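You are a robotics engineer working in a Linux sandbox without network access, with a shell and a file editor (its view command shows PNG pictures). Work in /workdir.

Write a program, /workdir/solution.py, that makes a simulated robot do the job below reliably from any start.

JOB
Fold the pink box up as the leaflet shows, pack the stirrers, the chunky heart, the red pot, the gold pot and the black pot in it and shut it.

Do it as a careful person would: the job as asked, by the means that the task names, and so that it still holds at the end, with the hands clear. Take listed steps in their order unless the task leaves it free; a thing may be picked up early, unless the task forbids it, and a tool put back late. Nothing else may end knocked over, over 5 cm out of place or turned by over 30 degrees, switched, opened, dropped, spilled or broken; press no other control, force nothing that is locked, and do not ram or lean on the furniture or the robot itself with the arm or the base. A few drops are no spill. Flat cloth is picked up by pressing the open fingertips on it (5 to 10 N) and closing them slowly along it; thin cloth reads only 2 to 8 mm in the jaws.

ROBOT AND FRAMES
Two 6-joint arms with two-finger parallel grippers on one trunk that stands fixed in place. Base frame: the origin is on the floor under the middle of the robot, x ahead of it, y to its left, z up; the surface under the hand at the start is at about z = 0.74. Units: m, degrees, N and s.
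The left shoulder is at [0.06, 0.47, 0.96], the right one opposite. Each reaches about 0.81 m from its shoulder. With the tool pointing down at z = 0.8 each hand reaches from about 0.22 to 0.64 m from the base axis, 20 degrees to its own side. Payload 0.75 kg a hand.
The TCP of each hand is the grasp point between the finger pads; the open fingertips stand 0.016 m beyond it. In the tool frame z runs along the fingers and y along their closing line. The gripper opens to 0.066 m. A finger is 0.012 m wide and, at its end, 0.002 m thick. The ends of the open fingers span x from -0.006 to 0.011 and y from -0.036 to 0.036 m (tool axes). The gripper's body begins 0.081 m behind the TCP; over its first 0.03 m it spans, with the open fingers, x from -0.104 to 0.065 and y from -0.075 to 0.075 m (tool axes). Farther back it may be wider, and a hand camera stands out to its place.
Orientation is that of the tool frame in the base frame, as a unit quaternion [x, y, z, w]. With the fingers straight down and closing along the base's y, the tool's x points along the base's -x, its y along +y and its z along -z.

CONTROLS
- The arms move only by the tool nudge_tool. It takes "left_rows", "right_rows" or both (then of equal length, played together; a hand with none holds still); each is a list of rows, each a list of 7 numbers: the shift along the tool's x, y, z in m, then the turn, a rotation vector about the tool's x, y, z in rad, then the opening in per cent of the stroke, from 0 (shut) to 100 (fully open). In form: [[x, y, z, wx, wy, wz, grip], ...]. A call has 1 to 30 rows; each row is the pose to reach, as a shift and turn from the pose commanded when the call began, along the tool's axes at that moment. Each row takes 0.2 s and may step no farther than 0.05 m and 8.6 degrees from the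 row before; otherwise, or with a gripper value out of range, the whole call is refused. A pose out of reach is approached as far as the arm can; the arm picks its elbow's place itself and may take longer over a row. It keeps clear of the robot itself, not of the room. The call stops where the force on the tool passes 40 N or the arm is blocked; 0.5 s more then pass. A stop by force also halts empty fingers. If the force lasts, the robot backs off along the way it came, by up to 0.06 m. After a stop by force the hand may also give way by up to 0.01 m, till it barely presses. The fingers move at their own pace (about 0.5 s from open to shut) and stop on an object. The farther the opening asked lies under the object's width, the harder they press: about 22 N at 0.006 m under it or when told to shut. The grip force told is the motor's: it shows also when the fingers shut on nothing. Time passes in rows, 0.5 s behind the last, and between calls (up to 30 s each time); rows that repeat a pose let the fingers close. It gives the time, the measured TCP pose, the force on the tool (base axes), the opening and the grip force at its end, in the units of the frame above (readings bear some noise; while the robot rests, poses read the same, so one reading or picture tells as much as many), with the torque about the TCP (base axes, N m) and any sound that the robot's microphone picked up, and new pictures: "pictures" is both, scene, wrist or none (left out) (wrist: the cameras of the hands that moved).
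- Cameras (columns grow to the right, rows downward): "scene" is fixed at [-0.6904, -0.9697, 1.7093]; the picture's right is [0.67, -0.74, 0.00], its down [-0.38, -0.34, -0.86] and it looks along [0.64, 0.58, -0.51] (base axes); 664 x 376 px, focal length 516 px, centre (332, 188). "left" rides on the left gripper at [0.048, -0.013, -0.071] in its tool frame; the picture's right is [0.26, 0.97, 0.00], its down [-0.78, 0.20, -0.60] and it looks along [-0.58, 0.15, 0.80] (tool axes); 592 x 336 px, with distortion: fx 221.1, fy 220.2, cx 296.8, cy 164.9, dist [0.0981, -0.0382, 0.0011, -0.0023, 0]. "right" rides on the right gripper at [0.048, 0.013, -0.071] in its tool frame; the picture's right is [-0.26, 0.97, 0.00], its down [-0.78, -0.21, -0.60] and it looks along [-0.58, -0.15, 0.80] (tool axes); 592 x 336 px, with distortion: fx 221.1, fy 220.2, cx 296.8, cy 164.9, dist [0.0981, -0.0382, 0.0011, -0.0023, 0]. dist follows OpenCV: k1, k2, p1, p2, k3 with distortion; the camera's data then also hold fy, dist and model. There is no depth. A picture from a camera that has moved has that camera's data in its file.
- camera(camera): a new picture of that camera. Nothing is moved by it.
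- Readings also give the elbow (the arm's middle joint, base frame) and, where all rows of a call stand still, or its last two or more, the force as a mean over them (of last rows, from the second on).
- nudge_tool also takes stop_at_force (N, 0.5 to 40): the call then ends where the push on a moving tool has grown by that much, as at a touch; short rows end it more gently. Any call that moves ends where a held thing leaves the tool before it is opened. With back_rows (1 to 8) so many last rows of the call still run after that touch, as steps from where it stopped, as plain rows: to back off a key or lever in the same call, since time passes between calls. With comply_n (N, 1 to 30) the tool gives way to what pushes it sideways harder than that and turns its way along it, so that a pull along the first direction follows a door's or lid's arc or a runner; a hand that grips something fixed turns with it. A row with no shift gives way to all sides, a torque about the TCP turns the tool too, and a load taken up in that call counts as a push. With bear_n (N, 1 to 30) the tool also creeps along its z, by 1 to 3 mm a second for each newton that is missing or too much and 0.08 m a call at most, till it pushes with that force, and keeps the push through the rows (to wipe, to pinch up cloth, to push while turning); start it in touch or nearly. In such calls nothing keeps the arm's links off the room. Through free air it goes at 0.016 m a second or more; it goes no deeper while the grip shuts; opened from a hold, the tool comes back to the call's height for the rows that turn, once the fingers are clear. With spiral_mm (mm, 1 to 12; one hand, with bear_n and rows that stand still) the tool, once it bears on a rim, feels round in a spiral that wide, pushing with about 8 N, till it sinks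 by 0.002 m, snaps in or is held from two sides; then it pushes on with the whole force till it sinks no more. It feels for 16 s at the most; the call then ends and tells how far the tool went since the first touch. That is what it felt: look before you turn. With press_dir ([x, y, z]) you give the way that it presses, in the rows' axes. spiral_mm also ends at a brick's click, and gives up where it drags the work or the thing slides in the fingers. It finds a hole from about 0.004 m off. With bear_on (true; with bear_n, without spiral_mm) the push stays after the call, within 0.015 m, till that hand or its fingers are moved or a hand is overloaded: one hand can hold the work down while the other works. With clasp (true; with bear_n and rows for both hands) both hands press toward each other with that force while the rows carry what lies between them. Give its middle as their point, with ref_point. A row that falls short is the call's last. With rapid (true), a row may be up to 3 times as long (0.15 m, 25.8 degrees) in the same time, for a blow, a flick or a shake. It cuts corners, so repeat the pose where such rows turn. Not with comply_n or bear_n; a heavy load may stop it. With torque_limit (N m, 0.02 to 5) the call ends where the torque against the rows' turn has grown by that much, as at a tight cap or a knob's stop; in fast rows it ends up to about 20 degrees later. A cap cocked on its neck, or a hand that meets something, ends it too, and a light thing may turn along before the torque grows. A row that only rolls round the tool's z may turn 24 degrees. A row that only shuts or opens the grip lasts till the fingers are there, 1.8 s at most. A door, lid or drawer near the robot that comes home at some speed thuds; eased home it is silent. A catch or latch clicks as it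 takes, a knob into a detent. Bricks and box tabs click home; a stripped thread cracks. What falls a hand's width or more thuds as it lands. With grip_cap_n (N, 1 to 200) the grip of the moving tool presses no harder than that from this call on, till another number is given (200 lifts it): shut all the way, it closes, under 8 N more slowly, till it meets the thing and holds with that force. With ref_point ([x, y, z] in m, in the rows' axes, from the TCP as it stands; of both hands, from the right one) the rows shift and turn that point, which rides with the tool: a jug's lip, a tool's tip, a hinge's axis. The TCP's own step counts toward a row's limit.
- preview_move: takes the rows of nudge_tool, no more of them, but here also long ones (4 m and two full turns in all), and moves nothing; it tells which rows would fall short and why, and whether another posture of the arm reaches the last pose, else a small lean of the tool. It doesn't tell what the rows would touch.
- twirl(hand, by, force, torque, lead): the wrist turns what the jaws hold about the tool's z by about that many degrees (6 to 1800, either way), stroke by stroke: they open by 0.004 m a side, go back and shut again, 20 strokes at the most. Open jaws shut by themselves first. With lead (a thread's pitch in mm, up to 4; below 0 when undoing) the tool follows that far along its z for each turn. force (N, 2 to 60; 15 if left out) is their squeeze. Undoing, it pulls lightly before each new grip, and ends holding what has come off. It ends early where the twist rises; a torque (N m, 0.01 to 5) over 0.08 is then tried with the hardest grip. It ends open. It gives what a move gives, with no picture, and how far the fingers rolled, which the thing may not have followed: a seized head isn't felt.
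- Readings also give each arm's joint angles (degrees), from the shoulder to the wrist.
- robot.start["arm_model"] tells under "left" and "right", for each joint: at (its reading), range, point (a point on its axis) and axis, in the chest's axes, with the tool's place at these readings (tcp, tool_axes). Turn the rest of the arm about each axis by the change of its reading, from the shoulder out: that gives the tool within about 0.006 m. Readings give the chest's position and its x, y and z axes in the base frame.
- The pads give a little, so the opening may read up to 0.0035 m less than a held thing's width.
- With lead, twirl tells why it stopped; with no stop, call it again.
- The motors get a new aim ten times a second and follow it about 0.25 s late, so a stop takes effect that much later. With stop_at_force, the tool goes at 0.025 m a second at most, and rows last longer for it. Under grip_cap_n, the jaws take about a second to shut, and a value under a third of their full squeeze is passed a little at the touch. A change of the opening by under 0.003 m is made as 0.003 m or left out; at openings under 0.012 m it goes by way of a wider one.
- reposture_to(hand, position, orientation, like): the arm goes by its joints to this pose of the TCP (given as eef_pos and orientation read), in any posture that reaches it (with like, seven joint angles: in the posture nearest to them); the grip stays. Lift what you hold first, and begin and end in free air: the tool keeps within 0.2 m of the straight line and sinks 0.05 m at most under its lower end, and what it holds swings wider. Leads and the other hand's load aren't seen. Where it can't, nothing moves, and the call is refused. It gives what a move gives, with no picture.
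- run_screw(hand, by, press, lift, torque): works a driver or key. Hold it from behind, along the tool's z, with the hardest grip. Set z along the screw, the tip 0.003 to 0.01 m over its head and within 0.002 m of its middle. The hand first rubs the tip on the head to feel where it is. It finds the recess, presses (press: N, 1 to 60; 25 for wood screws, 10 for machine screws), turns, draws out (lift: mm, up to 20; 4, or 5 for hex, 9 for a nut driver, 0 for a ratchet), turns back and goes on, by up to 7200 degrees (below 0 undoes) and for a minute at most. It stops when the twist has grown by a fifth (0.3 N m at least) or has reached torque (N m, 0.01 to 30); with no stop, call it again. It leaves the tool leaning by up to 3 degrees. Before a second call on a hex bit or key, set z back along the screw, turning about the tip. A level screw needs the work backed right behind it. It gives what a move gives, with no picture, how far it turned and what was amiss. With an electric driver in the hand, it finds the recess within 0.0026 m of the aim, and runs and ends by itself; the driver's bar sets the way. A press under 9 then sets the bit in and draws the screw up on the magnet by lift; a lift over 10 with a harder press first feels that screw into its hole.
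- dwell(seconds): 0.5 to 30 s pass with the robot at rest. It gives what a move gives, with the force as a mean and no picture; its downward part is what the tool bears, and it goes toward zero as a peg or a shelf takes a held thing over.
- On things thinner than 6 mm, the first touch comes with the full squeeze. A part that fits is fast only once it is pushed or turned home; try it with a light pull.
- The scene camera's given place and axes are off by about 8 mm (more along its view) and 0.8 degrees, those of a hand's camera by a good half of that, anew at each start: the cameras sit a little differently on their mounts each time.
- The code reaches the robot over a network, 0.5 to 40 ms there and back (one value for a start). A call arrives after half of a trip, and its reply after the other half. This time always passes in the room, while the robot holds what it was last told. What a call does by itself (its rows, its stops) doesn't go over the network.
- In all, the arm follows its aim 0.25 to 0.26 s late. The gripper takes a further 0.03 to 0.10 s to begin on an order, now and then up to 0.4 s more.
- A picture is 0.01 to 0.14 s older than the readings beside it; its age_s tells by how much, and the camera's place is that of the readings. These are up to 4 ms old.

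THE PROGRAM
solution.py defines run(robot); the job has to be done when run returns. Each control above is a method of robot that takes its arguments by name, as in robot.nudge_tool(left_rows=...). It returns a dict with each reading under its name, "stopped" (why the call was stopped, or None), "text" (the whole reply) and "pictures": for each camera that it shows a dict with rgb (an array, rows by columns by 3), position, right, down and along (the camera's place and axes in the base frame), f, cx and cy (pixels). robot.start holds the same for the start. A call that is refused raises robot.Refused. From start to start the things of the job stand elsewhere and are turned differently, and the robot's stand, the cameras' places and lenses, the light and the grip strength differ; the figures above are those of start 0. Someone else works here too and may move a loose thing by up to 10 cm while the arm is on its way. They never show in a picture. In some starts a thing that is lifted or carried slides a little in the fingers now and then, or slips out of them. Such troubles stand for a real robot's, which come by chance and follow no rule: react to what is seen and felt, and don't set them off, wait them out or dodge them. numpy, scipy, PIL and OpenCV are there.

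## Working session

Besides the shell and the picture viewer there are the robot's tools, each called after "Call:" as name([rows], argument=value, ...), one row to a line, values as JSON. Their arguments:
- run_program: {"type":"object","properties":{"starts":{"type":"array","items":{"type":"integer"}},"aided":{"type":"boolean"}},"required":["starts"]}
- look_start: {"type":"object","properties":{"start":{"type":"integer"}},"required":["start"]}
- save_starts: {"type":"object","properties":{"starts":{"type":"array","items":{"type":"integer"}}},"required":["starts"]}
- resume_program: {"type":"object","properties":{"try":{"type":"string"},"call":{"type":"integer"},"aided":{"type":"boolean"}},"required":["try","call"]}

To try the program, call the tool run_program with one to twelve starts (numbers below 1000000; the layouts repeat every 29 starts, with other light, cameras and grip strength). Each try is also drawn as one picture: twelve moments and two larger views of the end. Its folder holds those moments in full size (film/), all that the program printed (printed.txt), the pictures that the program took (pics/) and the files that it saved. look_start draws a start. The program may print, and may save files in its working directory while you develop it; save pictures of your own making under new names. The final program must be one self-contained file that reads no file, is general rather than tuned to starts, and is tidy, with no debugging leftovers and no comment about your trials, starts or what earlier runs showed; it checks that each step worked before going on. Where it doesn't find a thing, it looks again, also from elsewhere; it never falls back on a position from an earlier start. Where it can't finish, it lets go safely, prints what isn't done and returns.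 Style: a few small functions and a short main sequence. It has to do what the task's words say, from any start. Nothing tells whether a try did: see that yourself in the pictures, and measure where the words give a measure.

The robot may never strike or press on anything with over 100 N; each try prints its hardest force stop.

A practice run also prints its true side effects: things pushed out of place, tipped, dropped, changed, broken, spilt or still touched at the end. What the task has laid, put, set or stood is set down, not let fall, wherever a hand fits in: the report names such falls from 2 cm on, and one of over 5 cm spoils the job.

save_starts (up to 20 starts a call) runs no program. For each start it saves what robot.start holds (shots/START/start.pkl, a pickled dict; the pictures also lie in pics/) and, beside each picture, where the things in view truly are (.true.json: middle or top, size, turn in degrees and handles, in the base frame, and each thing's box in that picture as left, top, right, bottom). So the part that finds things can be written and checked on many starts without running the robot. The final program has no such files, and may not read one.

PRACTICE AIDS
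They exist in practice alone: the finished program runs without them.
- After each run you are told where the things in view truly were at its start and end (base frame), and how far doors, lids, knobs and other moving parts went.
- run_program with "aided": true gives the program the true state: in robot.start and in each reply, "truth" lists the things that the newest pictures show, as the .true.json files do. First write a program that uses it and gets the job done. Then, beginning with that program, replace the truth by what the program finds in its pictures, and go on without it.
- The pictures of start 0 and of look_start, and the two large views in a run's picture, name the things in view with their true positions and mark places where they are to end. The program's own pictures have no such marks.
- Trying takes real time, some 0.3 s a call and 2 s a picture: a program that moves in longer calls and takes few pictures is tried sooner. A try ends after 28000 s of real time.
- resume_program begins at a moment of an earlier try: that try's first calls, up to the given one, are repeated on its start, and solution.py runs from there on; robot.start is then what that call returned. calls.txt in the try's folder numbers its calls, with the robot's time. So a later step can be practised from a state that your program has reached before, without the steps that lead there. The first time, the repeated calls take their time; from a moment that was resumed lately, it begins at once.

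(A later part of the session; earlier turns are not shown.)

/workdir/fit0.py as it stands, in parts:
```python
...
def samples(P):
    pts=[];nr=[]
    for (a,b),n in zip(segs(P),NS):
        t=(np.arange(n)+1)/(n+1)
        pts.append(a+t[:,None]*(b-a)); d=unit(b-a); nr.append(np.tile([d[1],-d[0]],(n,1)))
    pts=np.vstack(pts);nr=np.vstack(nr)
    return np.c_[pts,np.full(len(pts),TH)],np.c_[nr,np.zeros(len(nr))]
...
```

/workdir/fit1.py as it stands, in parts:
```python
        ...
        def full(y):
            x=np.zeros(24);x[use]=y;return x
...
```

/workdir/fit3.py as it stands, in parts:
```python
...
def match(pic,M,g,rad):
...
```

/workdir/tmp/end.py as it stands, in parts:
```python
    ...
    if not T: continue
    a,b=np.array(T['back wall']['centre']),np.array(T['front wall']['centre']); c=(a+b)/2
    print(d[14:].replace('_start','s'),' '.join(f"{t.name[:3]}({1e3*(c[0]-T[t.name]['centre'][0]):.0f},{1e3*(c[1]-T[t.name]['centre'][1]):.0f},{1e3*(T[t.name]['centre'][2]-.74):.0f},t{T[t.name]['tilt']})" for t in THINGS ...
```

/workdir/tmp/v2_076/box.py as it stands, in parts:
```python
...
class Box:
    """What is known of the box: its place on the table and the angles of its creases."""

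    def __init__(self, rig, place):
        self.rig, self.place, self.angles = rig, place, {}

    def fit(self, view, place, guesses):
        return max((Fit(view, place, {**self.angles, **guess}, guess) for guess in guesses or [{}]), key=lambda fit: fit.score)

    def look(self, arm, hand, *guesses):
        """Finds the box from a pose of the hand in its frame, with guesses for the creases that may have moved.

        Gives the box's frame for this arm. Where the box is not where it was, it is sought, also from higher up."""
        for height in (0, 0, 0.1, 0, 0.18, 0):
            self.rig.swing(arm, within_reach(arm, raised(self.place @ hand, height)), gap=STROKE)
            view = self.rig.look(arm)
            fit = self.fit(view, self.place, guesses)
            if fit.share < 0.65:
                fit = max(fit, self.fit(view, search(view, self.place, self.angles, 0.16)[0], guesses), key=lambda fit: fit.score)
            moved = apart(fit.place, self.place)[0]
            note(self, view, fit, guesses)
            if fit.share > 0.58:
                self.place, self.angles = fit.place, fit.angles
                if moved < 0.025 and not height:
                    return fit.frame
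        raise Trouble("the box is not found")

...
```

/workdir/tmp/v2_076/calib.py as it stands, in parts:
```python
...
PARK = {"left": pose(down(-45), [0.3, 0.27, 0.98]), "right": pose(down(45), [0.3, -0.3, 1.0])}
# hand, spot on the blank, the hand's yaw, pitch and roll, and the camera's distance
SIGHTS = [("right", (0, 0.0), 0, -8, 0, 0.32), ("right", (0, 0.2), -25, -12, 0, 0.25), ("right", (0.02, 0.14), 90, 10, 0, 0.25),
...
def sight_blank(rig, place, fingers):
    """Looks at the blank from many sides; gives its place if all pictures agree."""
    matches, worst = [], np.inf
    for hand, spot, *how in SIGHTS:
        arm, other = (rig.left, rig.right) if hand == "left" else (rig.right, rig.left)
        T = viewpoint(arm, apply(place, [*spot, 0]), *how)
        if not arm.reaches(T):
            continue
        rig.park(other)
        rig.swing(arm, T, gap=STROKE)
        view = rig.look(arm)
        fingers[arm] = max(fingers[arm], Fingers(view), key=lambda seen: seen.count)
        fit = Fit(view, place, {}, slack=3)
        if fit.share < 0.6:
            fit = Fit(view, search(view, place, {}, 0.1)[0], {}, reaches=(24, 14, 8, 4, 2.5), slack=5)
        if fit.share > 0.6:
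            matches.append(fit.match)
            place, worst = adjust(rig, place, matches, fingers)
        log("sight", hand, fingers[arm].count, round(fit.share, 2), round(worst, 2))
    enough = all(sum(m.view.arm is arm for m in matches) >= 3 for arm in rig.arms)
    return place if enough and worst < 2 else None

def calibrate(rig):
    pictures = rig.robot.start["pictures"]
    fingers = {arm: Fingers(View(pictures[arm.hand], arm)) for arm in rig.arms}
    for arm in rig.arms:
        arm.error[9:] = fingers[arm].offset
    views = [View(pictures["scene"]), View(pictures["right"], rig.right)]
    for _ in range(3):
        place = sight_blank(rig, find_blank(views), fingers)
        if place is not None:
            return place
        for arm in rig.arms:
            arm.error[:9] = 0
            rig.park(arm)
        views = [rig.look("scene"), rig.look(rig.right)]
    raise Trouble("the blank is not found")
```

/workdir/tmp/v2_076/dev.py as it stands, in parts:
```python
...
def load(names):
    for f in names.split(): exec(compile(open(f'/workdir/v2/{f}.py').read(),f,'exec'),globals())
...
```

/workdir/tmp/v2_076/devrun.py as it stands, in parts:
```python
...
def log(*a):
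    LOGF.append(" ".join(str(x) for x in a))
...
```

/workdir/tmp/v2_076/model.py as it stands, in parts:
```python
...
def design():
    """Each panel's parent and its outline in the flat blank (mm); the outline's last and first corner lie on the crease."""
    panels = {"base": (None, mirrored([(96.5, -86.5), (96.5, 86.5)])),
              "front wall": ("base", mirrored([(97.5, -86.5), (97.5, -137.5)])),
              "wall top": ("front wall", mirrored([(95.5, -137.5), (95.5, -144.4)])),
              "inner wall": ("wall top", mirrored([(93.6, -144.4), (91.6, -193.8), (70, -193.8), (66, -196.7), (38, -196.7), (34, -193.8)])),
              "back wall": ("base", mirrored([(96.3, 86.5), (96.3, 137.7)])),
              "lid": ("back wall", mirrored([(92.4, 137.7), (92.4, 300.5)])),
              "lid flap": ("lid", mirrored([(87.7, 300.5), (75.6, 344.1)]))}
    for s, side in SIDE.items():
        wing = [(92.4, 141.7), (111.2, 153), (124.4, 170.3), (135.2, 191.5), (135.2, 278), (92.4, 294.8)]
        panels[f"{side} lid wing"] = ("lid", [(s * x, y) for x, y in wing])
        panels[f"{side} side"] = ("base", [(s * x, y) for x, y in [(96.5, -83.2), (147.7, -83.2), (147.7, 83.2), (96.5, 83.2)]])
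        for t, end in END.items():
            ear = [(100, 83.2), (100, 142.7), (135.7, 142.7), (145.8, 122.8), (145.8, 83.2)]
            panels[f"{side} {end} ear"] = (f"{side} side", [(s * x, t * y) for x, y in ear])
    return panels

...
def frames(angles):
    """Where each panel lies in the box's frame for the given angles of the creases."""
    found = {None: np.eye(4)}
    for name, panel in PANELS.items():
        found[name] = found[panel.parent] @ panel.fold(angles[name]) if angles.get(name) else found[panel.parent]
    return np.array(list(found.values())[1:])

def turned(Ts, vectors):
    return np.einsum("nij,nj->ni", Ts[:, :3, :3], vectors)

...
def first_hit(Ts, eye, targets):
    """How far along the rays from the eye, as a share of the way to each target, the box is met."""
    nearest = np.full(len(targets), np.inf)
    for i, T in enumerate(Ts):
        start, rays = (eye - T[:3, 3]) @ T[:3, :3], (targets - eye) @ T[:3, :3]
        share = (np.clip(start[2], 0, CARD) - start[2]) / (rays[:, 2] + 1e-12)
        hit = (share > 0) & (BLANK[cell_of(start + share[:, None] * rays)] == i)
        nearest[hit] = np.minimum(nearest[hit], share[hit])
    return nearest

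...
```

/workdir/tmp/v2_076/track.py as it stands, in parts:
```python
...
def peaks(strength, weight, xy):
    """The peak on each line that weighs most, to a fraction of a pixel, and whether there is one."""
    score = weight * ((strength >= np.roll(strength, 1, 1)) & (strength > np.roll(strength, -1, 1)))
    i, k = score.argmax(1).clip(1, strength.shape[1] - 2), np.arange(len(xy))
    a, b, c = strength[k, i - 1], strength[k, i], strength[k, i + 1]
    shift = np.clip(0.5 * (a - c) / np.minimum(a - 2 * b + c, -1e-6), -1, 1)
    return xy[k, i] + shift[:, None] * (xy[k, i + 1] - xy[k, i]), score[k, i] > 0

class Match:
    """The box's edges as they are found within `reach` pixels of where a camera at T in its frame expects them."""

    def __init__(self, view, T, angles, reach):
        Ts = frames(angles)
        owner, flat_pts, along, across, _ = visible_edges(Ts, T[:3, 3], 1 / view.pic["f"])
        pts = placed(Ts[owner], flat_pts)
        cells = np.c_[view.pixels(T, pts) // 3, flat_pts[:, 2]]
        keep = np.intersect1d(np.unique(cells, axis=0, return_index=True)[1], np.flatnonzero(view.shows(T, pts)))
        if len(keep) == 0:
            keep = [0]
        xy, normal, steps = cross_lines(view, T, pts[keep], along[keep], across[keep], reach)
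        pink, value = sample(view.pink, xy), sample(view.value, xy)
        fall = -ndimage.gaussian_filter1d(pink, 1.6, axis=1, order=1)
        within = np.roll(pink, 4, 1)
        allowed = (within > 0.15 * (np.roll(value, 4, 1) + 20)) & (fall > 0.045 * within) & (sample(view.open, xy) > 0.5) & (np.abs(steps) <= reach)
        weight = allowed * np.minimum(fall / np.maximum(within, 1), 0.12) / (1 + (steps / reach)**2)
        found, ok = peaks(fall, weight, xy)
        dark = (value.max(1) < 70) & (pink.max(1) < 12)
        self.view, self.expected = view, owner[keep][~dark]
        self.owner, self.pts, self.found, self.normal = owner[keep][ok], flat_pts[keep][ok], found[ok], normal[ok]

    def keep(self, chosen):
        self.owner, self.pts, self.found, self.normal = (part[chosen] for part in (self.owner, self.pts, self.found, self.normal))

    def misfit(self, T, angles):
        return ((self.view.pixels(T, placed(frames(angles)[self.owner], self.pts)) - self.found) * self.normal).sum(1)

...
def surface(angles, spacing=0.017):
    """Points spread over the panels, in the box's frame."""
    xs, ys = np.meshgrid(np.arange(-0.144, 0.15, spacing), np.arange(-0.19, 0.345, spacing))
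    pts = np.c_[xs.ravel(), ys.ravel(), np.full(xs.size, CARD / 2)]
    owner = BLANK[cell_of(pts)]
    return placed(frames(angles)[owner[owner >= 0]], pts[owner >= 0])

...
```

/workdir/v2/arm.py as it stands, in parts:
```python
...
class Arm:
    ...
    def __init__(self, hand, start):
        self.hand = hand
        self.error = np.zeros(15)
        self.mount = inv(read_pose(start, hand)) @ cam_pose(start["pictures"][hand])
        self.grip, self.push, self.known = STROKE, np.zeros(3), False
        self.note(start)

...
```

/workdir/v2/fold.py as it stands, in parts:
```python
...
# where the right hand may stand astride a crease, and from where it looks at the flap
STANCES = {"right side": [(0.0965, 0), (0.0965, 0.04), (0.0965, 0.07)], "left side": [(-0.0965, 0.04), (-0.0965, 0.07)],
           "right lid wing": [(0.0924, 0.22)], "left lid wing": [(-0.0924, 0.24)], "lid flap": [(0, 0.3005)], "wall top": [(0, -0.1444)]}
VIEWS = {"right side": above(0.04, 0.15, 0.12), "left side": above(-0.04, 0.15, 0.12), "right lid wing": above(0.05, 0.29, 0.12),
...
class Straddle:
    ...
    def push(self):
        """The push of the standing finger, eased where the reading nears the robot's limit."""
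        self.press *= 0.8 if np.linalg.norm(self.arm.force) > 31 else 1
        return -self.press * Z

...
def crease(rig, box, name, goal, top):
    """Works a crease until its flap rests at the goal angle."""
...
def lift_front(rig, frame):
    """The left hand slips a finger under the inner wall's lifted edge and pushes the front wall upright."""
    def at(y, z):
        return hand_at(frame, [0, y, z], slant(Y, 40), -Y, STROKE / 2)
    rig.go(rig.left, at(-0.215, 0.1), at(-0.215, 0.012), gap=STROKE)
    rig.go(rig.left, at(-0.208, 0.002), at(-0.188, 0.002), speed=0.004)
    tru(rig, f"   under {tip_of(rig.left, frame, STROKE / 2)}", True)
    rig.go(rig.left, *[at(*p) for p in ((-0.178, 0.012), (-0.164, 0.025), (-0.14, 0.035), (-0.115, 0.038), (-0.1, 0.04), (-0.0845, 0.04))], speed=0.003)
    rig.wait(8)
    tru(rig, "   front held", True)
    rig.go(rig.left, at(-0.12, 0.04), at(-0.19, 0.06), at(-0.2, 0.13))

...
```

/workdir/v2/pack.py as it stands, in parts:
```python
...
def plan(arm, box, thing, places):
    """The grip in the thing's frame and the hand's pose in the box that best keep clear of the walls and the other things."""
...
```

View /workdir/runs/077_start105/film.png

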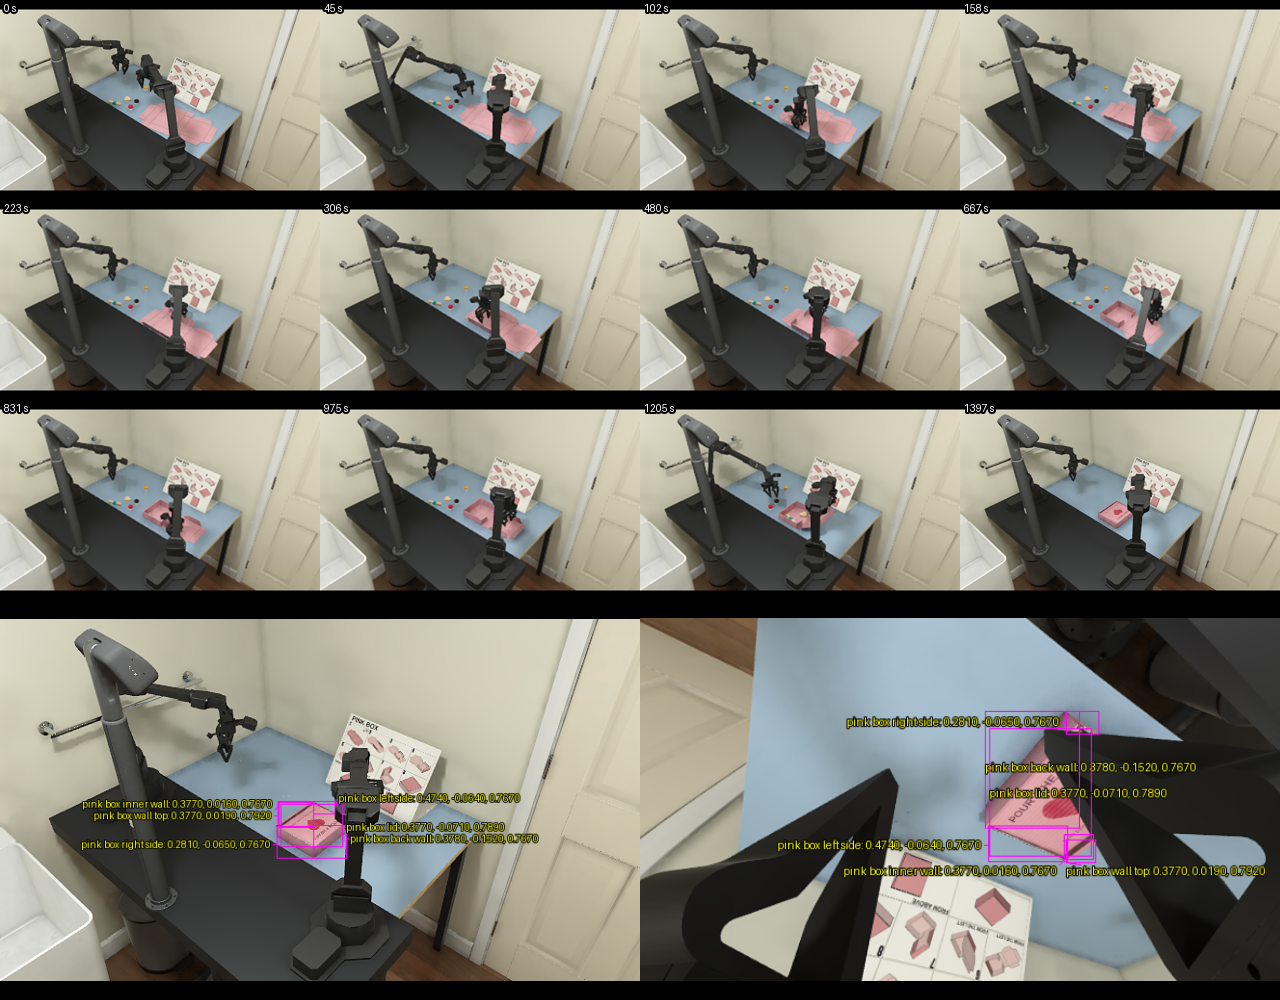

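```bash
mkdir -p /workdir/v3 && cd /workdir && cp -r v2 tmp/v2_077 && cat > v3/1_arms.py <<'EOF'
"""Folds the pink box, packs five things in it and shuts it.

Both arms are first calibrated on the flat blank. From then on a model of the box is fitted to the hand cameras'
pictures before and after each step, and a step that has not worked is done again.

The box's frame lies on the table under the middle of its base, with X toward its right side and Y toward its lid.
"""
from contextlib import suppress

import cv2
import numpy as np
from scipy import ndimage
from scipy.spatial import cKDTree
from scipy.spatial.transform import Rotation

TABLE = 0.74
X, Y, Z = np.eye(3)


class Trouble(Exception):
    """A step cannot be carried out."""


# ---------------------------------------------------------------------------------------------------------- geometry

def unit(v):
    return np.asarray(v, float) / np.linalg.norm(v)


def rotmat(v):
    return cv2.Rodrigues(np.asarray(v, float))[0]


def rotvec(R):
    return Rotation.from_matrix(R).as_rotvec()


def rx(angle):
    return rotmat(angle * X)


def ry(angle):
    return rotmat(angle * Y)


def rz(angle):
    return rotmat(angle * Z)


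def pose(R=np.eye(3), p=(0, 0, 0)):
    T = np.eye(4)
    T[:3, :3], T[:3, 3] = R, p
    return T


def inv(T):
    return pose(T[:3, :3].T, -T[:3, :3].T @ T[:3, 3])


def apply(T, pts):
    return np.asarray(pts, float) @ T[:3, :3].T + T[:3, 3]


def twist(x):
    return pose(rotmat(x[:3]), x[3:6])


def shifted(T, shift):
    return pose(T[:3, :3], T[:3, 3] + shift)


def raised(T, height):
    return shifted(T, height * Z)


def flat(x, y, yaw):
    """A place on the table."""
    return pose(rz(yaw), [x, y, TABLE])


def laid_flat(T):
    return flat(T[0, 3], T[1, 3], np.arctan2(T[1, 0], T[0, 0]))


def slid(T, x):
    """The place after a shift and a turn in its own plane."""
    return T @ pose(rz(x[2]), [x[0], x[1], 0])


def blend(A, B, t):
    return pose(A[:3, :3] @ rotmat(t * rotvec(A[:3, :3].T @ B[:3, :3])), A[:3, 3] + t * (B[:3, 3] - A[:3, 3]))


def apart(A, B):
    """The distance and the angle between two poses."""
    return np.linalg.norm(A[:3, 3] - B[:3, 3]), np.linalg.norm(rotvec(A[:3, :3].T @ B[:3, :3]))


def subdivide(ways, step, turn):
    """Marks (leg, fraction) that cut lists of poses into steps of at most the given length and turn."""
    marks = []
    for i, legs in enumerate(zip(*[zip(way, way[1:]) for way in ways])):
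        count = int(max(max(d / step, a / turn) for d, a in (apart(*leg) for leg in legs))) + 1
        marks += [(i, (k + 1) / count) for k in range(count)]
    return marks


def along_lines(lines, spacing):
    """Points spread over line segments, with the segments' directions."""
    pts, directions = [], []
    for a, b in lines:
        count = int(np.linalg.norm(b - a) / spacing) - 1
        pts += [a + (b - a) * (i + 1) / (count + 1) for i in range(count)]
        directions += [unit(b - a)] * count
    return np.array(pts), np.array(directions)


def solve(residuals, spread, scale, start, rounds=5):
    """Robust least squares with a normal prior of the given spread around zero."""
    x = np.array(start, float)
    for _ in range(rounds):
        r = residuals(x)
        J = np.column_stack([(residuals(x + 1e-3 * step) - r) * 1e3 for step in np.diag(spread)])
        z = x / spread
        for _ in range(6):
            w = 0.25 / (scale**2 + (r + J @ (z - x / spread))**2)
            z = np.linalg.solve(J.T @ (w[:, None] * J) + np.eye(len(x)), J.T @ (w * (J @ (x / spread) - r)))
        settled, x = np.abs(z - x / spread).max() < 0.02, z * spread
        if settled:
            break
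    return x


# -------------------------------------------------------------------------------------------------------- kinematics

SIGN = {"left": -1.0, "right": 1.0}
SHOULDER = {hand: np.array([0.06, -0.47 * sign, 0.96]) for hand, sign in SIGN.items()}
UPPER, UPPER_LEAN, FORE, HAND = np.hypot(0.0594, 0.3), np.arctan2(0.0594, 0.3), 0.3, 0.2
TOOL_AXES = np.array([[0, 0, 1.0], [0, 1, 0], [-1, 0, 0]])
LIMITS = np.radians([[-175, 175], [-104, 70], [2, 178], [-168, 168], [-105, 126], [-168, 168]])
COMPLIANCE = np.array([0.007, 0.0038, 0.0044, 0.025, 0.027, 0.05])
FRICTION = np.radians([0.27, 0.53, 0.46, 0.15, 0.15, 0.3])
STROKE = 0.066
TIP = np.array([0.004, 0.0, 0.016])


def fk(hand, q):
    s = SIGN[hand]
    R = rz(s * q[0])
    elbow = SHOULDER[hand] + R @ ry(q[1] + UPPER_LEAN)[:, 2] * UPPER
    R = R @ ry(q[1] + q[2] - np.pi / 2)
    wrist = elbow + R[:, 0] * FORE
    R = R @ rx(s * q[3]) @ ry(q[4]) @ rx(s * q[5])
    return pose(R @ TOOL_AXES, wrist + R[:, 0] * HAND)


def ik(hand, T):
    """The joint angles for a pose of the tool, or None where it is too far away."""
    s, wrist = SIGN[hand], T[:3, 3] - HAND * T[:3, 2] - SHOULDER[hand]
    d = np.linalg.norm(wrist)
    if d > UPPER + FORE - 1e-4:
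        return None
    yaw, line = np.arctan2(wrist[1], wrist[0]), np.arctan2(np.hypot(wrist[0], wrist[1]), wrist[2])
    upper = line - np.arccos((UPPER**2 + d * d - FORE**2) / (2 * UPPER * d)) - UPPER_LEAN
    fore = line + np.arccos((FORE**2 + d * d - UPPER**2) / (2 * FORE * d))
    M = (rz(yaw) @ ry(fore - np.pi / 2)).T @ T[:3, :3] @ TOOL_AXES.T
    roll, pitch, spin = np.arctan2(M[1, 0], -M[2, 0]), np.arccos(np.clip(M[0, 0], -1, 1)), np.arctan2(M[0, 1], M[0, 2])
    return np.array([s * yaw, upper, fore - upper, s * roll, pitch, s * spin])


def levers(q):
    """How far the upper arm, the forearm and the hand stand out from the vertical."""
    fore = np.sin(q[1] + q[2])
    return np.sin(q[1] + UPPER_LEAN), fore, fore * np.cos(q[4]) + np.cos(q[1] + q[2]) * np.sin(q[4]) * np.cos(q[3])


def droop(q):
    """How far the soft joints hang below their command."""
    upper, fore, hand = levers(q)
    wrist = fore * np.cos(q[3]) * np.cos(q[4]) + np.cos(q[1] + q[2]) * np.sin(q[4])
    return np.radians([0, 0.78 * upper + 0.62 * fore + 0.18 * hand, 0.69 * fore,
                       -0.7 * fore * np.sin(q[4]) * np.sin(q[3]), 0.33 * wrist, 0])


def give(hand, q, force):
    """How far the command has to lead the joints for the fingertips to push with a force."""
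    if not force.any():
        return 0.0
    tip = apply(fk(hand, q), TIP)
    return COMPLIANCE * [(apply(fk(hand, q + 1e-6 * e), TIP) - tip) @ force * 1e6 for e in np.eye(6)]


def true_joints(q, error):
    """Where the joints truly stand at a reading, given their offsets and the sag of the links."""
    upper, fore, hand = levers(q)
    return q + error[:6] + [0, error[6] * (0.5 * upper + 0.5 * fore - 0.8), error[7] * (fore - 0.9), 0, error[8] * hand, 0]


def camera_pose(pic):
    u, _, vt = np.linalg.svd(np.column_stack([pic["right"], pic["down"], pic["along"]]))
    return pose(u @ vt, pic["position"])


# -------------------------------------------------------------------------------------------------------- hand poses

def down(yaw, pitch=0.0, roll=0.0):
    """The hand pointing down and facing the azimuth `yaw`; `pitch` tilts its fingers that way."""
    return rz(np.radians(yaw)) @ ry(-np.radians(pitch)) @ rx(np.radians(roll)) @ np.diag([-1.0, 1, -1])


def slant(toward, degrees):
    """Down, leaning so that the tip goes toward a level direction."""
    a = np.radians(degrees)
    return np.sin(a) * unit([toward[0], toward[1], 0]) - np.cos(a) * Z


def hand_at(frame, tip, pointing, closing, offset=0.0):
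    """The tool's pose that puts a fingertip, `offset` along the closing line from the middle, on a point of a frame."""
    z = unit(pointing)
    y = unit(closing - z * np.dot(closing, z))
    R = np.column_stack([np.cross(y, z), y, z])
    return frame @ pose(R, np.asarray(tip, float) - R @ (TIP + offset * Y))


PARK = {"left": pose(down(-45), [0.3, 0.27, 0.98]), "right": pose(down(45), [0.3, -0.3, 1.0])}


# -------------------------------------------------------------------------------------------------------------- arms

class Arm:
    """One arm: its calibration, its last reading, the true pose that it aims at and the command that was sent for it.

    `error` holds six joint offsets, three sags and the six errors of the camera's mount."""

    def __init__(self, hand, start):
        self.hand, self.error = hand, np.zeros(15)
        self.grip, self.push = STROKE, np.zeros(3)
        self.note(start)
        self.reset()
        self.mount = inv(self.read) @ camera_pose(start["pictures"][hand])

    def note(self, reply):
        turn = Rotation.from_quat(reply[f"{self.hand}_orientation"]).as_matrix()
        self.read = pose(turn, reply[f"{self.hand}_eef_pos"])
        self.q = np.radians(np.delete(reply[f"{self.hand}_joint angles"], 2))
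        self.gap, self.squeeze = reply[f"{self.hand}_finger_gap"], reply[f"{self.hand}_gripper_force"]
        self.force = np.array(reply[f"{self.hand}_contact_force"])

    def reset(self):
        """Takes the last reading for the aim and for a guess at the command."""
        self.aim, self.aim_q, self.lead = self.tool(), self.q, np.zeros(6)
        self.command, self.in_step = self.read, False

    def correction(self, q, error):
        return fk(self.hand, true_joints(q, error)) @ inv(fk(self.hand, q))

    def tool(self):
        return self.correction(self.q, self.error) @ self.read

    def tip(self, frame, offset=0.0):
        return apply(inv(frame) @ self.tool(), TIP + offset * Y)

    def motors(self, T):
        """The readings at which the tool truly has a pose, or None."""
        q = ik(self.hand, T)
        return q if q is None else 2 * q - self.error[:6] - true_joints(q - self.error[:6], self.error)

    def reaches(self, T, margin=0.04, elbow=0.3):
        q = self.motors(T)
        if q is None:
            return False
        return bool(np.all((q > LIMITS[:, 0] + margin) & (q < LIMITS[:, 1] - margin)) and q[2] > elbow and q[4] > 0.12)

    def at_ease(self, T):
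        return self.reaches(T, elbow=0.52)

    def within_reach(self, T):
        """The pose, drawn back toward the shoulder till the arm reaches it with ease."""
        for _ in range(40):
            if self.at_ease(T):
                break
            T = shifted(T, 0.01 * unit((SHOULDER[self.hand] - T[:3, 3]) * [1, 1, 0]))
        return T

    def must_reach(self, path):
        if not all(self.reaches(T, 0.0) for T in path):
            raise Trouble(f"the {self.hand} arm does not reach {path[-1][:3, 3].round(3)}")

    def way_to(self, T):
        """Poses on the way to a pose, with the wrist rolling the way that its stop allows."""
        self.must_reach([T])
        roll = SIGN[self.hand] * (self.motors(T)[5] - self.aim_q[5])
        return [blend(self.aim @ pose(rz(roll)), T, t) @ pose(rz(roll * (t - 1))) for t in np.linspace(0, 1, 9)[1:]]

    def commands(self, path, push):
        """The commands for a path of true poses, leading each joint by its friction and its load."""
        commands, before = [], self.push
        self.push = before if push is None else np.array(push, float)
        for i, T in enumerate(path):
            q = self.motors(T)
            self.lead = np.clip(self.lead + (q - self.aim_q) / np.radians(0.15), -1, 1)
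            self.aim, self.aim_q = T, q
            force = before + (self.push - before) * (i + 1) / len(path)
            commands.append(fk(self.hand, q + self.lead * FRICTION - droop(q) + give(self.hand, q, force)))
        return commands

    def rows(self, plan):
        """The rows of one call for a list of (command, opening)."""
        steps = [(inv(self.command) @ T, np.clip(100 * gap / STROKE, 0, 100)) for T, gap in plan]
        self.command, self.grip = plan[-1]
        return [np.r_[step[:3, 3], rotvec(step[:3, :3]), opening].tolist() for step, opening in steps]


class Rig:
    """The robot with both arms."""

    def __init__(self, robot):
        self.robot, self.clicks, self.slipped = robot, 0, False
        self.left, self.right = self.arms = [Arm(hand, robot.start) for hand in SIGN]
        self.regain(self.arms)

    def call(self, name, **args):
        reply = getattr(self.robot, name)(**args)
        self.clicks += str(reply.get("heard")).count("click")
        for arm in self.arms:
            if f"{arm.hand}_eef_pos" in reply:
                arm.note(reply)
        return reply

    def look(self, arm):
        return View(self.call("camera", camera=arm.hand)["pictures"][arm.hand], arm)

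    def hold(self, arm):
        """Commands the joints to stay where they are, which makes the command known; in a tight spot that is refused."""
        arm.reset()
        T = fk(arm.hand, arm.q - droop(arm.q))
        with suppress(self.robot.Refused):
            self.call("reposture_to", hand=arm.hand, position=T[:3, 3].tolist(),
                      orientation=Rotation.from_matrix(T[:3, :3]).as_quat().tolist(),
                      like=np.degrees(np.insert(arm.q, 2, 0)).tolist())
            arm.command, arm.in_step = T, True

    def regain(self, halted, others=()):
        """Sets the commands anew after a stop. The halted hands cease to push, the others push again."""
        for arm in self.arms:
            if arm in halted or arm in others:
                self.hold(arm)
        for arm in halted:
            arm.push = np.zeros(3)
        for arm in others:
            if arm.push.any():
                self.press(arm, arm.push)

    def wait(self, seconds):
        stopped = self.call("dwell", seconds=seconds)["stopped"]
        if stopped:
            self.regain([arm for arm in self.arms if arm.hand in stopped], self.arms)

    def send(self, plans, **options):
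        """Plays equally long lists of (command, opening), one for each arm; tells whether they ran to their end."""
        ways = {arm: [arm.command] + [T for T, _ in plan] for arm, plan in plans.items()}
        marks = subdivide(ways.values(), 0.048, 0.145)
        self.slipped = False
        for first in range(0, len(marks), 30):
            rows = {f"{arm.hand}_rows": arm.rows([(blend(ways[arm][i], plan[i][0], t), plan[i][1])
                                                  for i, t in marks[first:first + 30]]) for arm, plan in plans.items()}
            reply = self.call("nudge_tool", **rows, **options)
            if reply["stopped"] or "out of reach" in reply["text"]:
                self.regain(plans, self.arms if reply["stopped"] else ())
                self.slipped = "left the tool" in str(reply["stopped"])
                return False
        return True

    def move(self, paths, gaps=None, pushes=None, speed=0.03, **options):
        """Leads arms through equally long lists of true poses, at most `speed` metres a row.

        An arm's opening is one value or one for each pose; its push grows evenly to the given force."""
        ways = {arm: [arm.aim, *path] for arm, path in paths.items()}
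        marks = subdivide(ways.values(), min(speed, 0.034), min(0.115, 8 * speed))
        paths, plans = {arm: [blend(way[i], way[i + 1], t) for i, t in marks] for arm, way in ways.items()}, {}
        for arm, path in paths.items():
            arm.must_reach(path)
        for arm, path in paths.items():
            gap = (gaps or {}).get(arm, arm.grip)
            openings = [arm.grip, *gap] if np.ndim(gap) else [gap] * len(ways[arm])
            openings = np.interp([i + t for i, t in marks], range(len(openings)), openings)
            plans[arm] = list(zip(arm.commands(path, (pushes or {}).get(arm)), openings))
        return self.send(plans, **options)

    def go(self, arm, *poses, gap=None, push=None, **options):
        return self.move({arm: poses}, None if gap is None else {arm: gap}, {arm: push}, **options)

    def insist(self, arm, *poses, rows=1, **options):
        """Goes through poses, or stays at one for some rows, also if card that slides in the fingers ends the call."""
        for _ in range(5):
            self.go(arm, *poses * rows, **options)
            if not self.slipped:
                return

    def swing(self, arm, T, **options):
        """Goes to a pose in free air."""
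        if not arm.in_step:
            self.hold(arm)
        self.go(arm, *arm.way_to(T), **options)
        if apart(arm.tool(), T)[0] > 0.009: log("OFF", self.robot.n, arm.hand, (arm.tool() - T)[:3, 3])  # DEV

    def press(self, arm, force):
        self.go(arm, arm.aim, arm.aim, push=force)

    def park(self, arm):
        """Takes a hand up and aside."""
        if apart(arm.aim, PARK[arm.hand])[0] > 0.05:
            if arm.aim[2, 3] < TABLE + 0.12:
                self.go(arm, arm.within_reach(raised(arm.aim, TABLE + 0.13 - arm.aim[2, 3])), push=0 * Z)
            self.swing(arm, PARK[arm.hand])


EOF
cat > v3/2_see.py <<'EOF'
# --------------------------------------------------------------------------------------------------- the box's shape

CARD = 0.0026
SIDE = {1: "right", -1: "left"}
END = {1: "back", -1: "front"}


def mirrored(half):
    return half + [(-x, y) for x, y in half[::-1]]


def design():
    """Each panel's parent and its outline in the flat blank (mm), whose first and last corner lie on the crease."""
    inner = [(93.6, -144.4), (91.6, -193.8), (70, -193.8), (66, -196.7), (38, -196.7), (34, -193.8)]
    wing = [(92.4, 141.7), (111.2, 153), (124.4, 170.3), (135.2, 191.5), (135.2, 278), (92.4, 294.8)]
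    wall = [(96.5, -83.2), (147.7, -83.2), (147.7, 83.2), (96.5, 83.2)]
    ear = [(100, 83.2), (100, 142.7), (135.7, 142.7), (145.8, 122.8), (145.8, 83.2)]
    panels = {"base": (None, mirrored([(96.5, -86.5), (96.5, 86.5)])),
              "front wall": ("base", mirrored([(97.5, -86.5), (97.5, -137.5)])),
              "wall top": ("front wall", mirrored([(95.5, -137.5), (95.5, -144.4)])),
              "inner wall": ("wall top", mirrored(inner)),
              "back wall": ("base", mirrored([(96.3, 86.5), (96.3, 137.7)])),
              "lid": ("back wall", mirrored([(92.4, 137.7), (92.4, 300.5)])),
              "lid flap": ("lid", mirrored([(87.7, 300.5), (75.6, 344.1)]))}
    for s, side in SIDE.items():
        panels[f"{side} lid wing"] = ("lid", [(s * x, y) for x, y in wing])
        panels[f"{side} side"] = ("base", [(s * x, y) for x, y in wall])
        for t, end in END.items():
            panels[f"{side} {end} ear"] = (f"{side} side", [(s * x, t * y) for x, y in ear])
    return panels


class Panel:
    """A panel of the blank, with its crease and with points along its edges."""

    def __init__(self, parent, outline):
        self.parent, self.outline = parent, np.c_[outline, np.zeros(len(outline))] / 1000
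        a, b, middle = self.outline[0], self.outline[-1], self.outline.mean(0)
        self.pivot = (a + b) / 2 + Z * CARD / 2
        self.outward = unit(np.cross(Z, b - a))
        self.outward *= np.sign(self.outward @ (middle - a))
        self.width = ((self.outline - a) @ self.outward).max()
        self.points, self.along = along_lines(zip(self.outline, np.roll(self.outline, -1, 0)), 0.004)
        self.normals = np.cross(self.along, Z)
        self.normals *= np.sign(((self.points - middle) * self.normals).sum(1))[:, None]

    def fold(self, degrees):
        R = rotmat(np.radians(degrees) * np.cross(self.outward, Z))
        return pose(R, self.pivot - R @ self.pivot)


def cell_of(pts):
    """The row and column of points of the flat blank in its map."""
    return np.clip(pts[:, 1] * 2000 + 420, 0, 1139).astype(int), np.clip(pts[:, 0] * 2000 + 320, 0, 639).astype(int)


def blank_map():
    """The number of the panel in each cell of the flat blank, or -1."""
    labels = np.full((1140, 640), -1, np.int16)
    for i, panel in enumerate(PANELS.values()):
        cv2.fillPoly(labels, [np.column_stack(cell_of(panel.outline)[::-1]).astype(np.int32)], i)
    return labels


PANELS = {name: Panel(*entry) for name, entry in design().items()}
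BLANK = blank_map()
EDGE_OWNER = np.concatenate([[i] * len(panel.points) for i, panel in enumerate(PANELS.values())])
EDGE_POINTS = np.vstack([panel.points for panel in PANELS.values()])
EDGE_ALONG = np.vstack([panel.along for panel in PANELS.values()])
EDGE_NORMALS = np.vstack([panel.normals for panel in PANELS.values()])
EDGE_IS_CUT = BLANK[cell_of(EDGE_POINTS + 0.0015 * EDGE_NORMALS)] < 0


def frames(angles):
    """Where each panel lies in the box's frame for the given angles of the creases."""
    found = {None: np.eye(4)}
    for name, panel in PANELS.items():
        found[name] = found[panel.parent] @ panel.fold(angles[name]) if angles.get(name) else found[panel.parent]
    return np.array(list(found.values())[1:])


def turned(Ts, vectors):
    return np.einsum("nij,nj->ni", Ts[:, :3, :3], vectors)


def placed(Ts, pts):
    return turned(Ts, pts) + Ts[:, :3, 3]


def surface(angles, spacing):
    """Points spread over the panels, in the box's frame."""
    xs, ys = np.meshgrid(np.arange(-0.144, 0.15, spacing), np.arange(-0.19, 0.345, spacing))
    pts = np.c_[xs.ravel(), ys.ravel(), np.full(xs.size, CARD / 2)]
    owner = BLANK[cell_of(pts)]
    return placed(frames(angles)[owner[owner >= 0]], pts[owner >= 0])


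def first_hit(Ts, eye, targets):
    """How far along the rays from the eye, as a share of the way to each target, the box is met."""
    nearest = np.full(len(targets), np.inf)
    for i, T in enumerate(Ts):
        start, rays = (eye - T[:3, 3]) @ T[:3, :3], (targets - eye) @ T[:3, :3]
        share = (np.clip(start[2], 0, CARD) - start[2]) / (rays[:, 2] + 1e-12)
        hit = (share > 0) & (BLANK[cell_of(start + share[:, None] * rays)] == i)
        nearest[hit] = np.minimum(nearest[hit], share[hit])
    return nearest


def visible_edges(Ts, eye, pixel):
    """The edge points at which the eye sees pink beside a cut face or the background; `pixel` is a pixel's angle.

    Gives their panels, their places in the blank, and the ways along them and from the pink side across them."""
    owner, upper = np.tile(EDGE_OWNER, 2), np.repeat([1.0, -1.0], len(EDGE_OWNER))[:, None]
    in_blank = np.tile(EDGE_POINTS, (2, 1)) + (upper > 0) * CARD * Z
    pts, face = placed(Ts[owner], in_blank), Ts[owner, :3, 2] * upper
    along, normal = (turned(Ts[owner], np.tile(vectors, (2, 1))) for vectors in (EDGE_ALONG, EDGE_NORMALS))
    sight = pts - eye
    reach, across = np.linalg.norm(sight, axis=1), np.cross(sight, along)
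    across /= np.linalg.norm(across, axis=1, keepdims=True) + 1e-12
    broad = CARD * np.abs((across * face).sum(1)) > pixel * reach
    on_cut = np.tile(EDGE_IS_CUT, 2) & ((sight * normal).sum(1) < 0) & broad
    across *= np.sign((across * np.where(on_cut[:, None], -face, normal)).sum(1))[:, None]
    pink, close, beyond = (first_hit(Ts, eye, pts + across * (k * pixel * reach)[:, None]) for k in (-3, 0.6, 4))
    outline = ((sight * face).sum(1) < 0) & np.isinf(close) & np.isinf(beyond)
    seen = np.isfinite(pink) & (outline | on_cut & (close > 1 - 0.004 / reach))
    return owner[seen], in_blank[seen], along[seen], across[seen]


# --------------------------------------------------------------------------------------- finding the box in pictures

FINGER = np.array([(-1, 0, 16), (9, 0, 16), (9, 2, 16), (-1, 2, 16), (18, 20, -24),
                   (-25, 0, -50), (26, 0, -50), (28, 36, -50), (-25, 36, -50)]) / 1000
CAMERA_SPREAD = np.array([0.008, 0.008, 0.008, 0.002, 0.002, 0.002])


def project(pic, pts):
    """The pixels of points given in the camera's frame."""
    z = np.maximum(pts[..., 2], 1e-4)
    x, y = pts[..., 0] / z, pts[..., 1] / z
    if "dist" in pic:
        k1, k2, p1, p2, k3 = pic["dist"]
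        r2 = np.minimum(x * x + y * y, 2.6)
        k = 1 + r2 * (k1 + r2 * (k2 + r2 * k3))
        x, y = x * k + 2 * p1 * x * y + p2 * (r2 + 2 * x * x), y * k + p1 * (r2 + 2 * y * y) + 2 * p2 * x * y
    return np.stack([pic["f"] * x + pic["cx"], pic.get("fy", pic["f"]) * y + pic["cy"]], -1)


def sample(image, xy):
    rows = np.clip(xy, -9, 9999).astype(np.float32).reshape(-1, xy.shape[-2], 2)
    return cv2.remap(image, rows, None, cv2.INTER_LINEAR, borderMode=cv2.BORDER_REPLICATE).reshape(xy.shape[:-1])


class View:
    """A picture with its pinkness, its brightness and the part of it that no finger hides."""

    def __init__(self, pic, arm=None):
        self.pic, self.arm, self.told = pic, arm, camera_pose(pic)
        r, g, b = np.moveaxis(pic["rgb"].astype(np.float32), 2, 0)
        self.pink, self.value = np.minimum(r - g, 1.5 * (r + b - 2 * g)), np.maximum(r, np.maximum(g, b))
        free = np.ones(r.shape, np.uint8)
        if arm is not None:
            self.q = arm.q
            for side in (1, -1):
                corners = (FINGER + Y * arm.gap / 2) * [1, side, 1]
                edges = np.vstack([np.linspace(a, b, 6) for a in corners for b in corners])
                hull = cv2.convexHull(self.pixels(arm.mount @ twist(arm.error[9:]), edges).astype(np.int32))
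                cv2.fillConvexPoly(free, hull, 0)
        self.free = cv2.erode(free, np.ones((7, 7), np.uint8), borderValue=0).astype(np.float32)

    def camera(self, error=None):
        """The camera's true pose, by the arm's calibration or by another one."""
        if self.arm is None:
            return self.told
        error = self.arm.error if error is None else error
        return self.arm.correction(self.q, error) @ self.told @ twist(error[9:])

    def pixels(self, T, pts):
        return project(self.pic, apply(inv(T), pts))

    def shows(self, T, pts):
        local = apply(inv(T), pts)
        ahead = (local[..., 2] > 0.03) & (np.hypot(local[..., 0], local[..., 1]) < 1.5 * local[..., 2])
        return ahead & (sample(self.free, project(self.pic, local)) > 0.5)


def cross_lines(view, T, pts, along, across, reach):
    """Lines of pixels across projected edges, their directions and the offsets of their samples."""
    uv = view.pixels(T, pts)
    tangent = view.pixels(T, pts + along * 1e-3) - uv
    normal = tangent[:, ::-1] * [-1, 1] / (np.linalg.norm(tangent, axis=1, keepdims=True) + 1e-9)
    normal *= np.sign(((view.pixels(T, pts + across * 1e-3) - uv) * normal).sum(1))[:, None]
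    steps = np.arange(-reach - 4, reach + 4.01, 0.5)
    return uv[:, None] + steps[:, None] * normal[:, None], normal, steps


def peaks(strength, weight, xy):
    """The peak on each line that weighs most, to a fraction of a pixel, and whether there is one."""
    score = weight * ((strength >= np.roll(strength, 1, 1)) & (strength > np.roll(strength, -1, 1)))
    i, k = score.argmax(1).clip(1, strength.shape[1] - 2), np.arange(len(xy))
    a, b, c = strength[k, i - 1], strength[k, i], strength[k, i + 1]
    shift = np.clip(0.5 * (a - c) / np.minimum(a - 2 * b + c, -1e-6), -1, 1)
    return xy[k, i] + shift[:, None] * (xy[k, i + 1] - xy[k, i]), score[k, i] > 0


class Match:
    """The box's edges as they are found within `reach` pixels of where a camera at T in its frame expects them."""

    def __init__(self, view, T, angles, reach):
        Ts = frames(angles)
        owner, in_blank, along, across = visible_edges(Ts, T[:3, 3], 1 / view.pic["f"])
        pts = placed(Ts[owner], in_blank)
        distinct = np.unique(np.c_[view.pixels(T, pts) // 3, in_blank[:, 2]], axis=0, return_index=True)[1]
        used = np.intersect1d(distinct, np.flatnonzero(view.shows(T, pts)))
        used = used if len(used) else [0]
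        xy, self.normal, steps = cross_lines(view, T, pts[used], along[used], across[used], reach)
        pink, value = sample(view.pink, xy), sample(view.value, xy)
        fall, within = -ndimage.gaussian_filter1d(pink, 1.6, axis=1, order=1), np.roll(pink, 4, 1)
        allowed = (within > 0.15 * (np.roll(value, 4, 1) + 20)) & (fall > 0.045 * within)
        allowed &= (sample(view.free, xy) > 0.5) & (np.abs(steps) <= reach)
        weight = allowed * np.minimum(fall / np.maximum(within, 1), 0.12) / (1 + (steps / reach)**2)
        self.found, exists = peaks(fall, weight, xy)
        self.view, self.owner, self.pts = view, owner[used], in_blank[used]
        self.expected = np.sum((value.max(1) >= 70) | (pink.max(1) >= 12))
        self.keep(exists)

    def keep(self, chosen):
        self.owner, self.pts = self.owner[chosen], self.pts[chosen]
        self.found, self.normal = self.found[chosen], self.normal[chosen]

    def misfit(self, T, angles):
        return ((self.view.pixels(T, placed(frames(angles)[self.owner], self.pts)) - self.found) * self.normal).sum(1)


class Fit:
    """The box's place and creases that suit a picture best, sought from a guess in which some creases are loose.

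    `frame` is the place as the arm that looked has to take it, with the errors of its calibration, and `share` the
    part of the expected edges that was found."""

    def __init__(self, view, place, angles, loose=(), reaches=(14, 8, 4, 2.5), slack=1.0):
        names = [name for name in PANELS if name in loose or angles.get(name)]
        spread = np.r_[0.01, 0.01, 0.06, CAMERA_SPREAD * slack, [15 if name in loose else 2 for name in names]]
        camera, x = view.camera(), np.zeros(len(spread))

        def state(x):
            creases = {name: angles.get(name, 0) + change for name, change in zip(names, x[9:])}
            return inv(slid(place, x)) @ camera @ twist(x[3:9]), {**angles, **creases}

        def residuals(x):
            T, creases = state(x)
            return np.r_[self.match.misfit(T, creases), np.repeat([min(creases[name] + 1, 0) for name in names], 8)]

        for reach in reaches:
            self.match = Match(view, *state(x), reach)
            x = solve(residuals, spread, reach / 5, x, 2)
        T, self.angles = state(x)
        self.match.keep(np.abs(self.match.misfit(T, self.angles)) < 1.0)
        self.place, self.frame = slid(place, x), camera @ inv(T)
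        found, expected = len(self.match.owner), self.match.expected
        self.share, self.score = found / (expected + 20), 2 * found - expected - 2 * np.sum((x / spread)**2)


def search(view, near, angles, span):
    """How well, and where within `span` of a guess, the box covers the most pink and the least of other colours."""
    is_pink = view.pink > 0.15 * (view.value + 20)
    evidence = view.free * (is_pink - 2.0 * (~is_pink & (view.value > 70))).astype(np.float32)
    evidence = cv2.GaussianBlur(evidence, (0, 0), 2)
    pts, camera = surface(angles, 0.017).astype(np.float32), inv(view.camera())
    for step, turn, count in ((0.016, 0.1, int(span / 0.016)), (0.004, 0.02, 5)):
        shifts, options = step * np.mgrid[-count:count + 1, -count:count + 1, 0:1].reshape(3, -1).T, []
        for yaw in turn * np.arange(-8, 9):
            T = slid(near, [0, 0, yaw])
            local = (apply(camera @ T, pts) + (shifts @ camera[:3, :3].T)[:, None]).astype(np.float32)
            ahead = local[..., 2] > 0.6 * np.hypot(local[..., 0], local[..., 1])
            scores = (sample(evidence, project(view.pic, local)) * ahead).mean(1)
            options.append((scores.max(), shifted(T, shifts[scores.argmax()])))
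        score, near = best(options)
    return score, near


def best(options):
    """The option with the highest score, which is its first entry."""
    return max(options, key=lambda option: option[0])


# --------------------------------------------------------------------------------- calibrating the arms on the blank

FINGER_LINES = np.array([[(-0.8, 32.9, 16), (8.9, 32.9, 15.9)], [(-14.6, 36.5, -24), (-0.8, 32.9, 16)],
                         [(8.9, 35.1, 16), (17.2, 51.5, -24)]]) / 1000
FINGER_POINTS, FINGER_ALONG = along_lines([*FINGER_LINES, *(FINGER_LINES * [1, -1, 1])], 0.0018)
ARM_SPREAD = np.r_[np.radians([1, 1, 1, 3, 3, 3, 1, 0.7, 0.5, 0.4, 0.4, 0.4]), [0.004] * 3]
# the hand, a spot on the blank, the hand's yaw, pitch and roll, and the camera's distance
SIGHTS = [("right", (0, 0), 0, -8, 0, 0.32), ("right", (0, 0.2), -25, -12, 0, 0.25),
          ("right", (0.02, 0.14), 90, 10, 0, 0.25), ("right", (0.02, -0.02), 120, 15, 15, 0.22),
          ("right", (0, -0.08), 70, 0, -15, 0.2), ("left", (0, -0.1), -75, 0, 0, 0.3),
          ("left", (0, -0.1), -20, 0, -15, 0.25), ("left", (0, -0.13), -80, 0, 0, 0.18),
          ("left", (0, 0), -80, 30, 0, 0.27), ("left", (0.02, -0.12), -135, 5, 15, 0.24),
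          ("right", (0.06, 0.1), 40, 25, 0, 0.2)]


class Fingers:
    """The edges of the dark, open fingers in a hand's picture, which tell how its camera sits."""

    def __init__(self, view):
        self.view, self.offset = view, np.zeros(6)
        outward = FINGER_POINTS - np.array([0.004, 0.039, -0.014]) * np.where(FINGER_POINTS[:, 1:2] > 0, 1, [1, -1, 1])
        for reach in (26, 16, 8, 4, 3):
            T = view.arm.mount @ twist(self.offset)
            xy, normal, steps = cross_lines(view, T, FINGER_POINTS, FINGER_ALONG, outward, reach)
            value = sample(view.value, xy)
            rise = ndimage.gaussian_filter1d(value, 2, axis=1, order=1)
            found, exists = peaks(rise, rise * (rise > 4) * (np.roll(value, 7, 1) < 75) * (np.abs(steps) <= reach), xy)
            self.pts, self.found, self.normal = FINGER_POINTS[exists], found[exists], normal[exists]
            self.offset = solve(self.misfit, ARM_SPREAD[9:], reach / 10, self.offset)
        self.count = np.sum(np.abs(self.misfit(self.offset)) < 0.5)

    def misfit(self, offset):
        return ((self.view.pixels(self.view.arm.mount @ twist(offset), self.pts) - self.found) * self.normal).sum(1)


def adjust(rig, place, matches, fingers):
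    """Fits both arms' errors and the blank's place to all matches; gives the place and the worst picture's misfit."""
    def misfits(x):
        errors = {rig.left: x[:15], rig.right: x[15:30]}
        return ([match.misfit(inv(slid(place, x[30:])) @ match.view.camera(errors[match.view.arm]), {}) for match in matches]
                + [2 * seen.misfit(errors[arm][9:]) for arm, seen in fingers.items()])

    x = np.r_[rig.left.error, rig.right.error, np.zeros(3)]
    for scale in (5, 0.7):
        x = solve(lambda x: np.concatenate(misfits(x)), np.r_[ARM_SPREAD, ARM_SPREAD, 0.1, 0.1, 0.3], scale, x)
    for arm, error in zip(rig.arms, (x[:15], x[15:30])):
        arm.error, arm.aim = error, fk(arm.hand, true_joints(arm.aim_q, error))
    return slid(place, x[30:]), max(np.median(np.abs(misfit)) for misfit in misfits(x)[:len(matches)])


def viewpoint(arm, target, yaw, pitch, roll, distance):
    """The pose from which a hand's camera sees a point just before its fingertips."""
    R = down(yaw, pitch, roll)
    return arm.within_reach(pose(R, target - R @ (unit([-0.36, 0, 0.93]) * distance + arm.mount[:3, 3])))


def sight_blank(rig, place, fingers):
    """Looks at the blank from many sides; gives its place if all pictures agree."""
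    matches, worst = [], np.inf
    for hand, spot, *how in SIGHTS:
        arm, other = rig.arms if hand == "left" else rig.arms[::-1]
        T = viewpoint(arm, apply(place, [*spot, 0]), *how)
        if not arm.reaches(T):
            continue
        rig.park(other)
        rig.swing(arm, T, gap=STROKE)
        view = rig.look(arm)
        fingers[arm] = max(fingers[arm], Fingers(view), key=lambda seen: seen.count)
        fit = Fit(view, place, {}, slack=3)
        if fit.share < 0.6:
            fit = Fit(view, search(view, place, {}, 0.1)[1], {}, reaches=(24, 14, 8, 4, 2.5), slack=5)
        if fit.share > 0.6:
            matches.append(fit.match)
            place, worst = adjust(rig, place, matches, fingers)
        log("sight", hand, fingers[arm].count, round(fit.share, 2), round(worst, 2))  # DEV
    enough = all(sum(match.view.arm is arm for match in matches) >= 3 for arm in rig.arms)
    return place if enough and worst < 2 else None


def calibrate(rig):
    """Finds the blank in the room in front of the robot and, with it, the errors of both arms; gives its place."""
    pictures = rig.robot.start["pictures"]
    fingers = {arm: Fingers(View(pictures[arm.hand], arm)) for arm in rig.arms}
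    for arm in rig.arms:
        arm.error[9:] = fingers[arm].offset
    views = [View(pictures["scene"]), View(pictures["right"], rig.right)]
    for _ in range(3):
        _, guess = best([search(view, flat(0.38, -0.08, np.pi), {}, 0.24) for view in views])
        place = sight_blank(rig, guess, fingers)
        if place is not None:
            return place
        for arm in rig.arms:
            arm.error[:9] = 0
            rig.park(arm)
        views = [View(rig.call("camera", camera="scene")["pictures"]["scene"]), rig.look(rig.right)]
    raise Trouble("the blank is not found")


# ------------------------------------------------------------------------------------------ keeping track of the box

class Box:
    """What is known of the box: its place on the table and the angles of its creases."""

    def __init__(self, rig, place):
        self.rig, self.place, self.angles = rig, place, {}

    def fits(self, view, place, guesses):
        return [Fit(view, place, {**self.angles, **guess}, guess) for guess in guesses or [{}]]

    def look(self, arm, hand, *guesses):
        """Finds the box from a pose of the hand in its frame, with guesses for the creases that may have moved.

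        Gives the box's frame for this arm. Where the box is not where it was, it is sought, also from higher up."""
        for height in (0, 0, 0.1, 0, 0.18, 0):
            self.rig.swing(arm, arm.within_reach(raised(self.place @ hand, height)), gap=STROKE)
            view = self.rig.look(arm)
            fit = max(self.fits(view, self.place, guesses), key=lambda fit: fit.score)
            if fit.share < 0.65:
                _, elsewhere = search(view, self.place, self.angles, 0.16)
                fit = max(fit, *self.fits(view, elsewhere, guesses), key=lambda fit: fit.score)
            note(self, view, fit, guesses)  # DEV
            if fit.share > 0.58:
                moved = apart(fit.place, self.place)[0]
                self.place, self.angles = fit.place, fit.angles
                if moved < 0.025 and not height:
                    return fit.frame
        raise Trouble("the box is not found")


def either(name, angles):
    return [{name: angle} for angle in angles]


def above(x, y, height, closing=X, lean=0):
    """A pose in the box's frame from which a hand looks at it."""
    return hand_at(np.eye(4), [x, y, height], slant(Y, lean), closing)


CREASE_VIEWS = {"right side": above(0.04, 0.15, 0.12), "left side": above(-0.04, 0.15, 0.12),
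                "right lid wing": above(0.05, 0.29, 0.12), "left lid wing": above(-0.03, 0.29, 0.12),
                "lid flap": above(0.08, 0.28, 0.12), "wall top": above(0.09, -0.08, 0.14, -Y)}
TRAY_VIEW = above(0.05, 0.1, 0.15)
FRONT_VIEW = above(0.08, -0.14, 0.15, -Y, 25)
LID_VIEW = above(0.05, 0.27, 0.24, X, -5)
FLAP_VIEW = above(0.11, -0.15, 0.1, -Y, 45)


EOF
```

```text
(no output)
```

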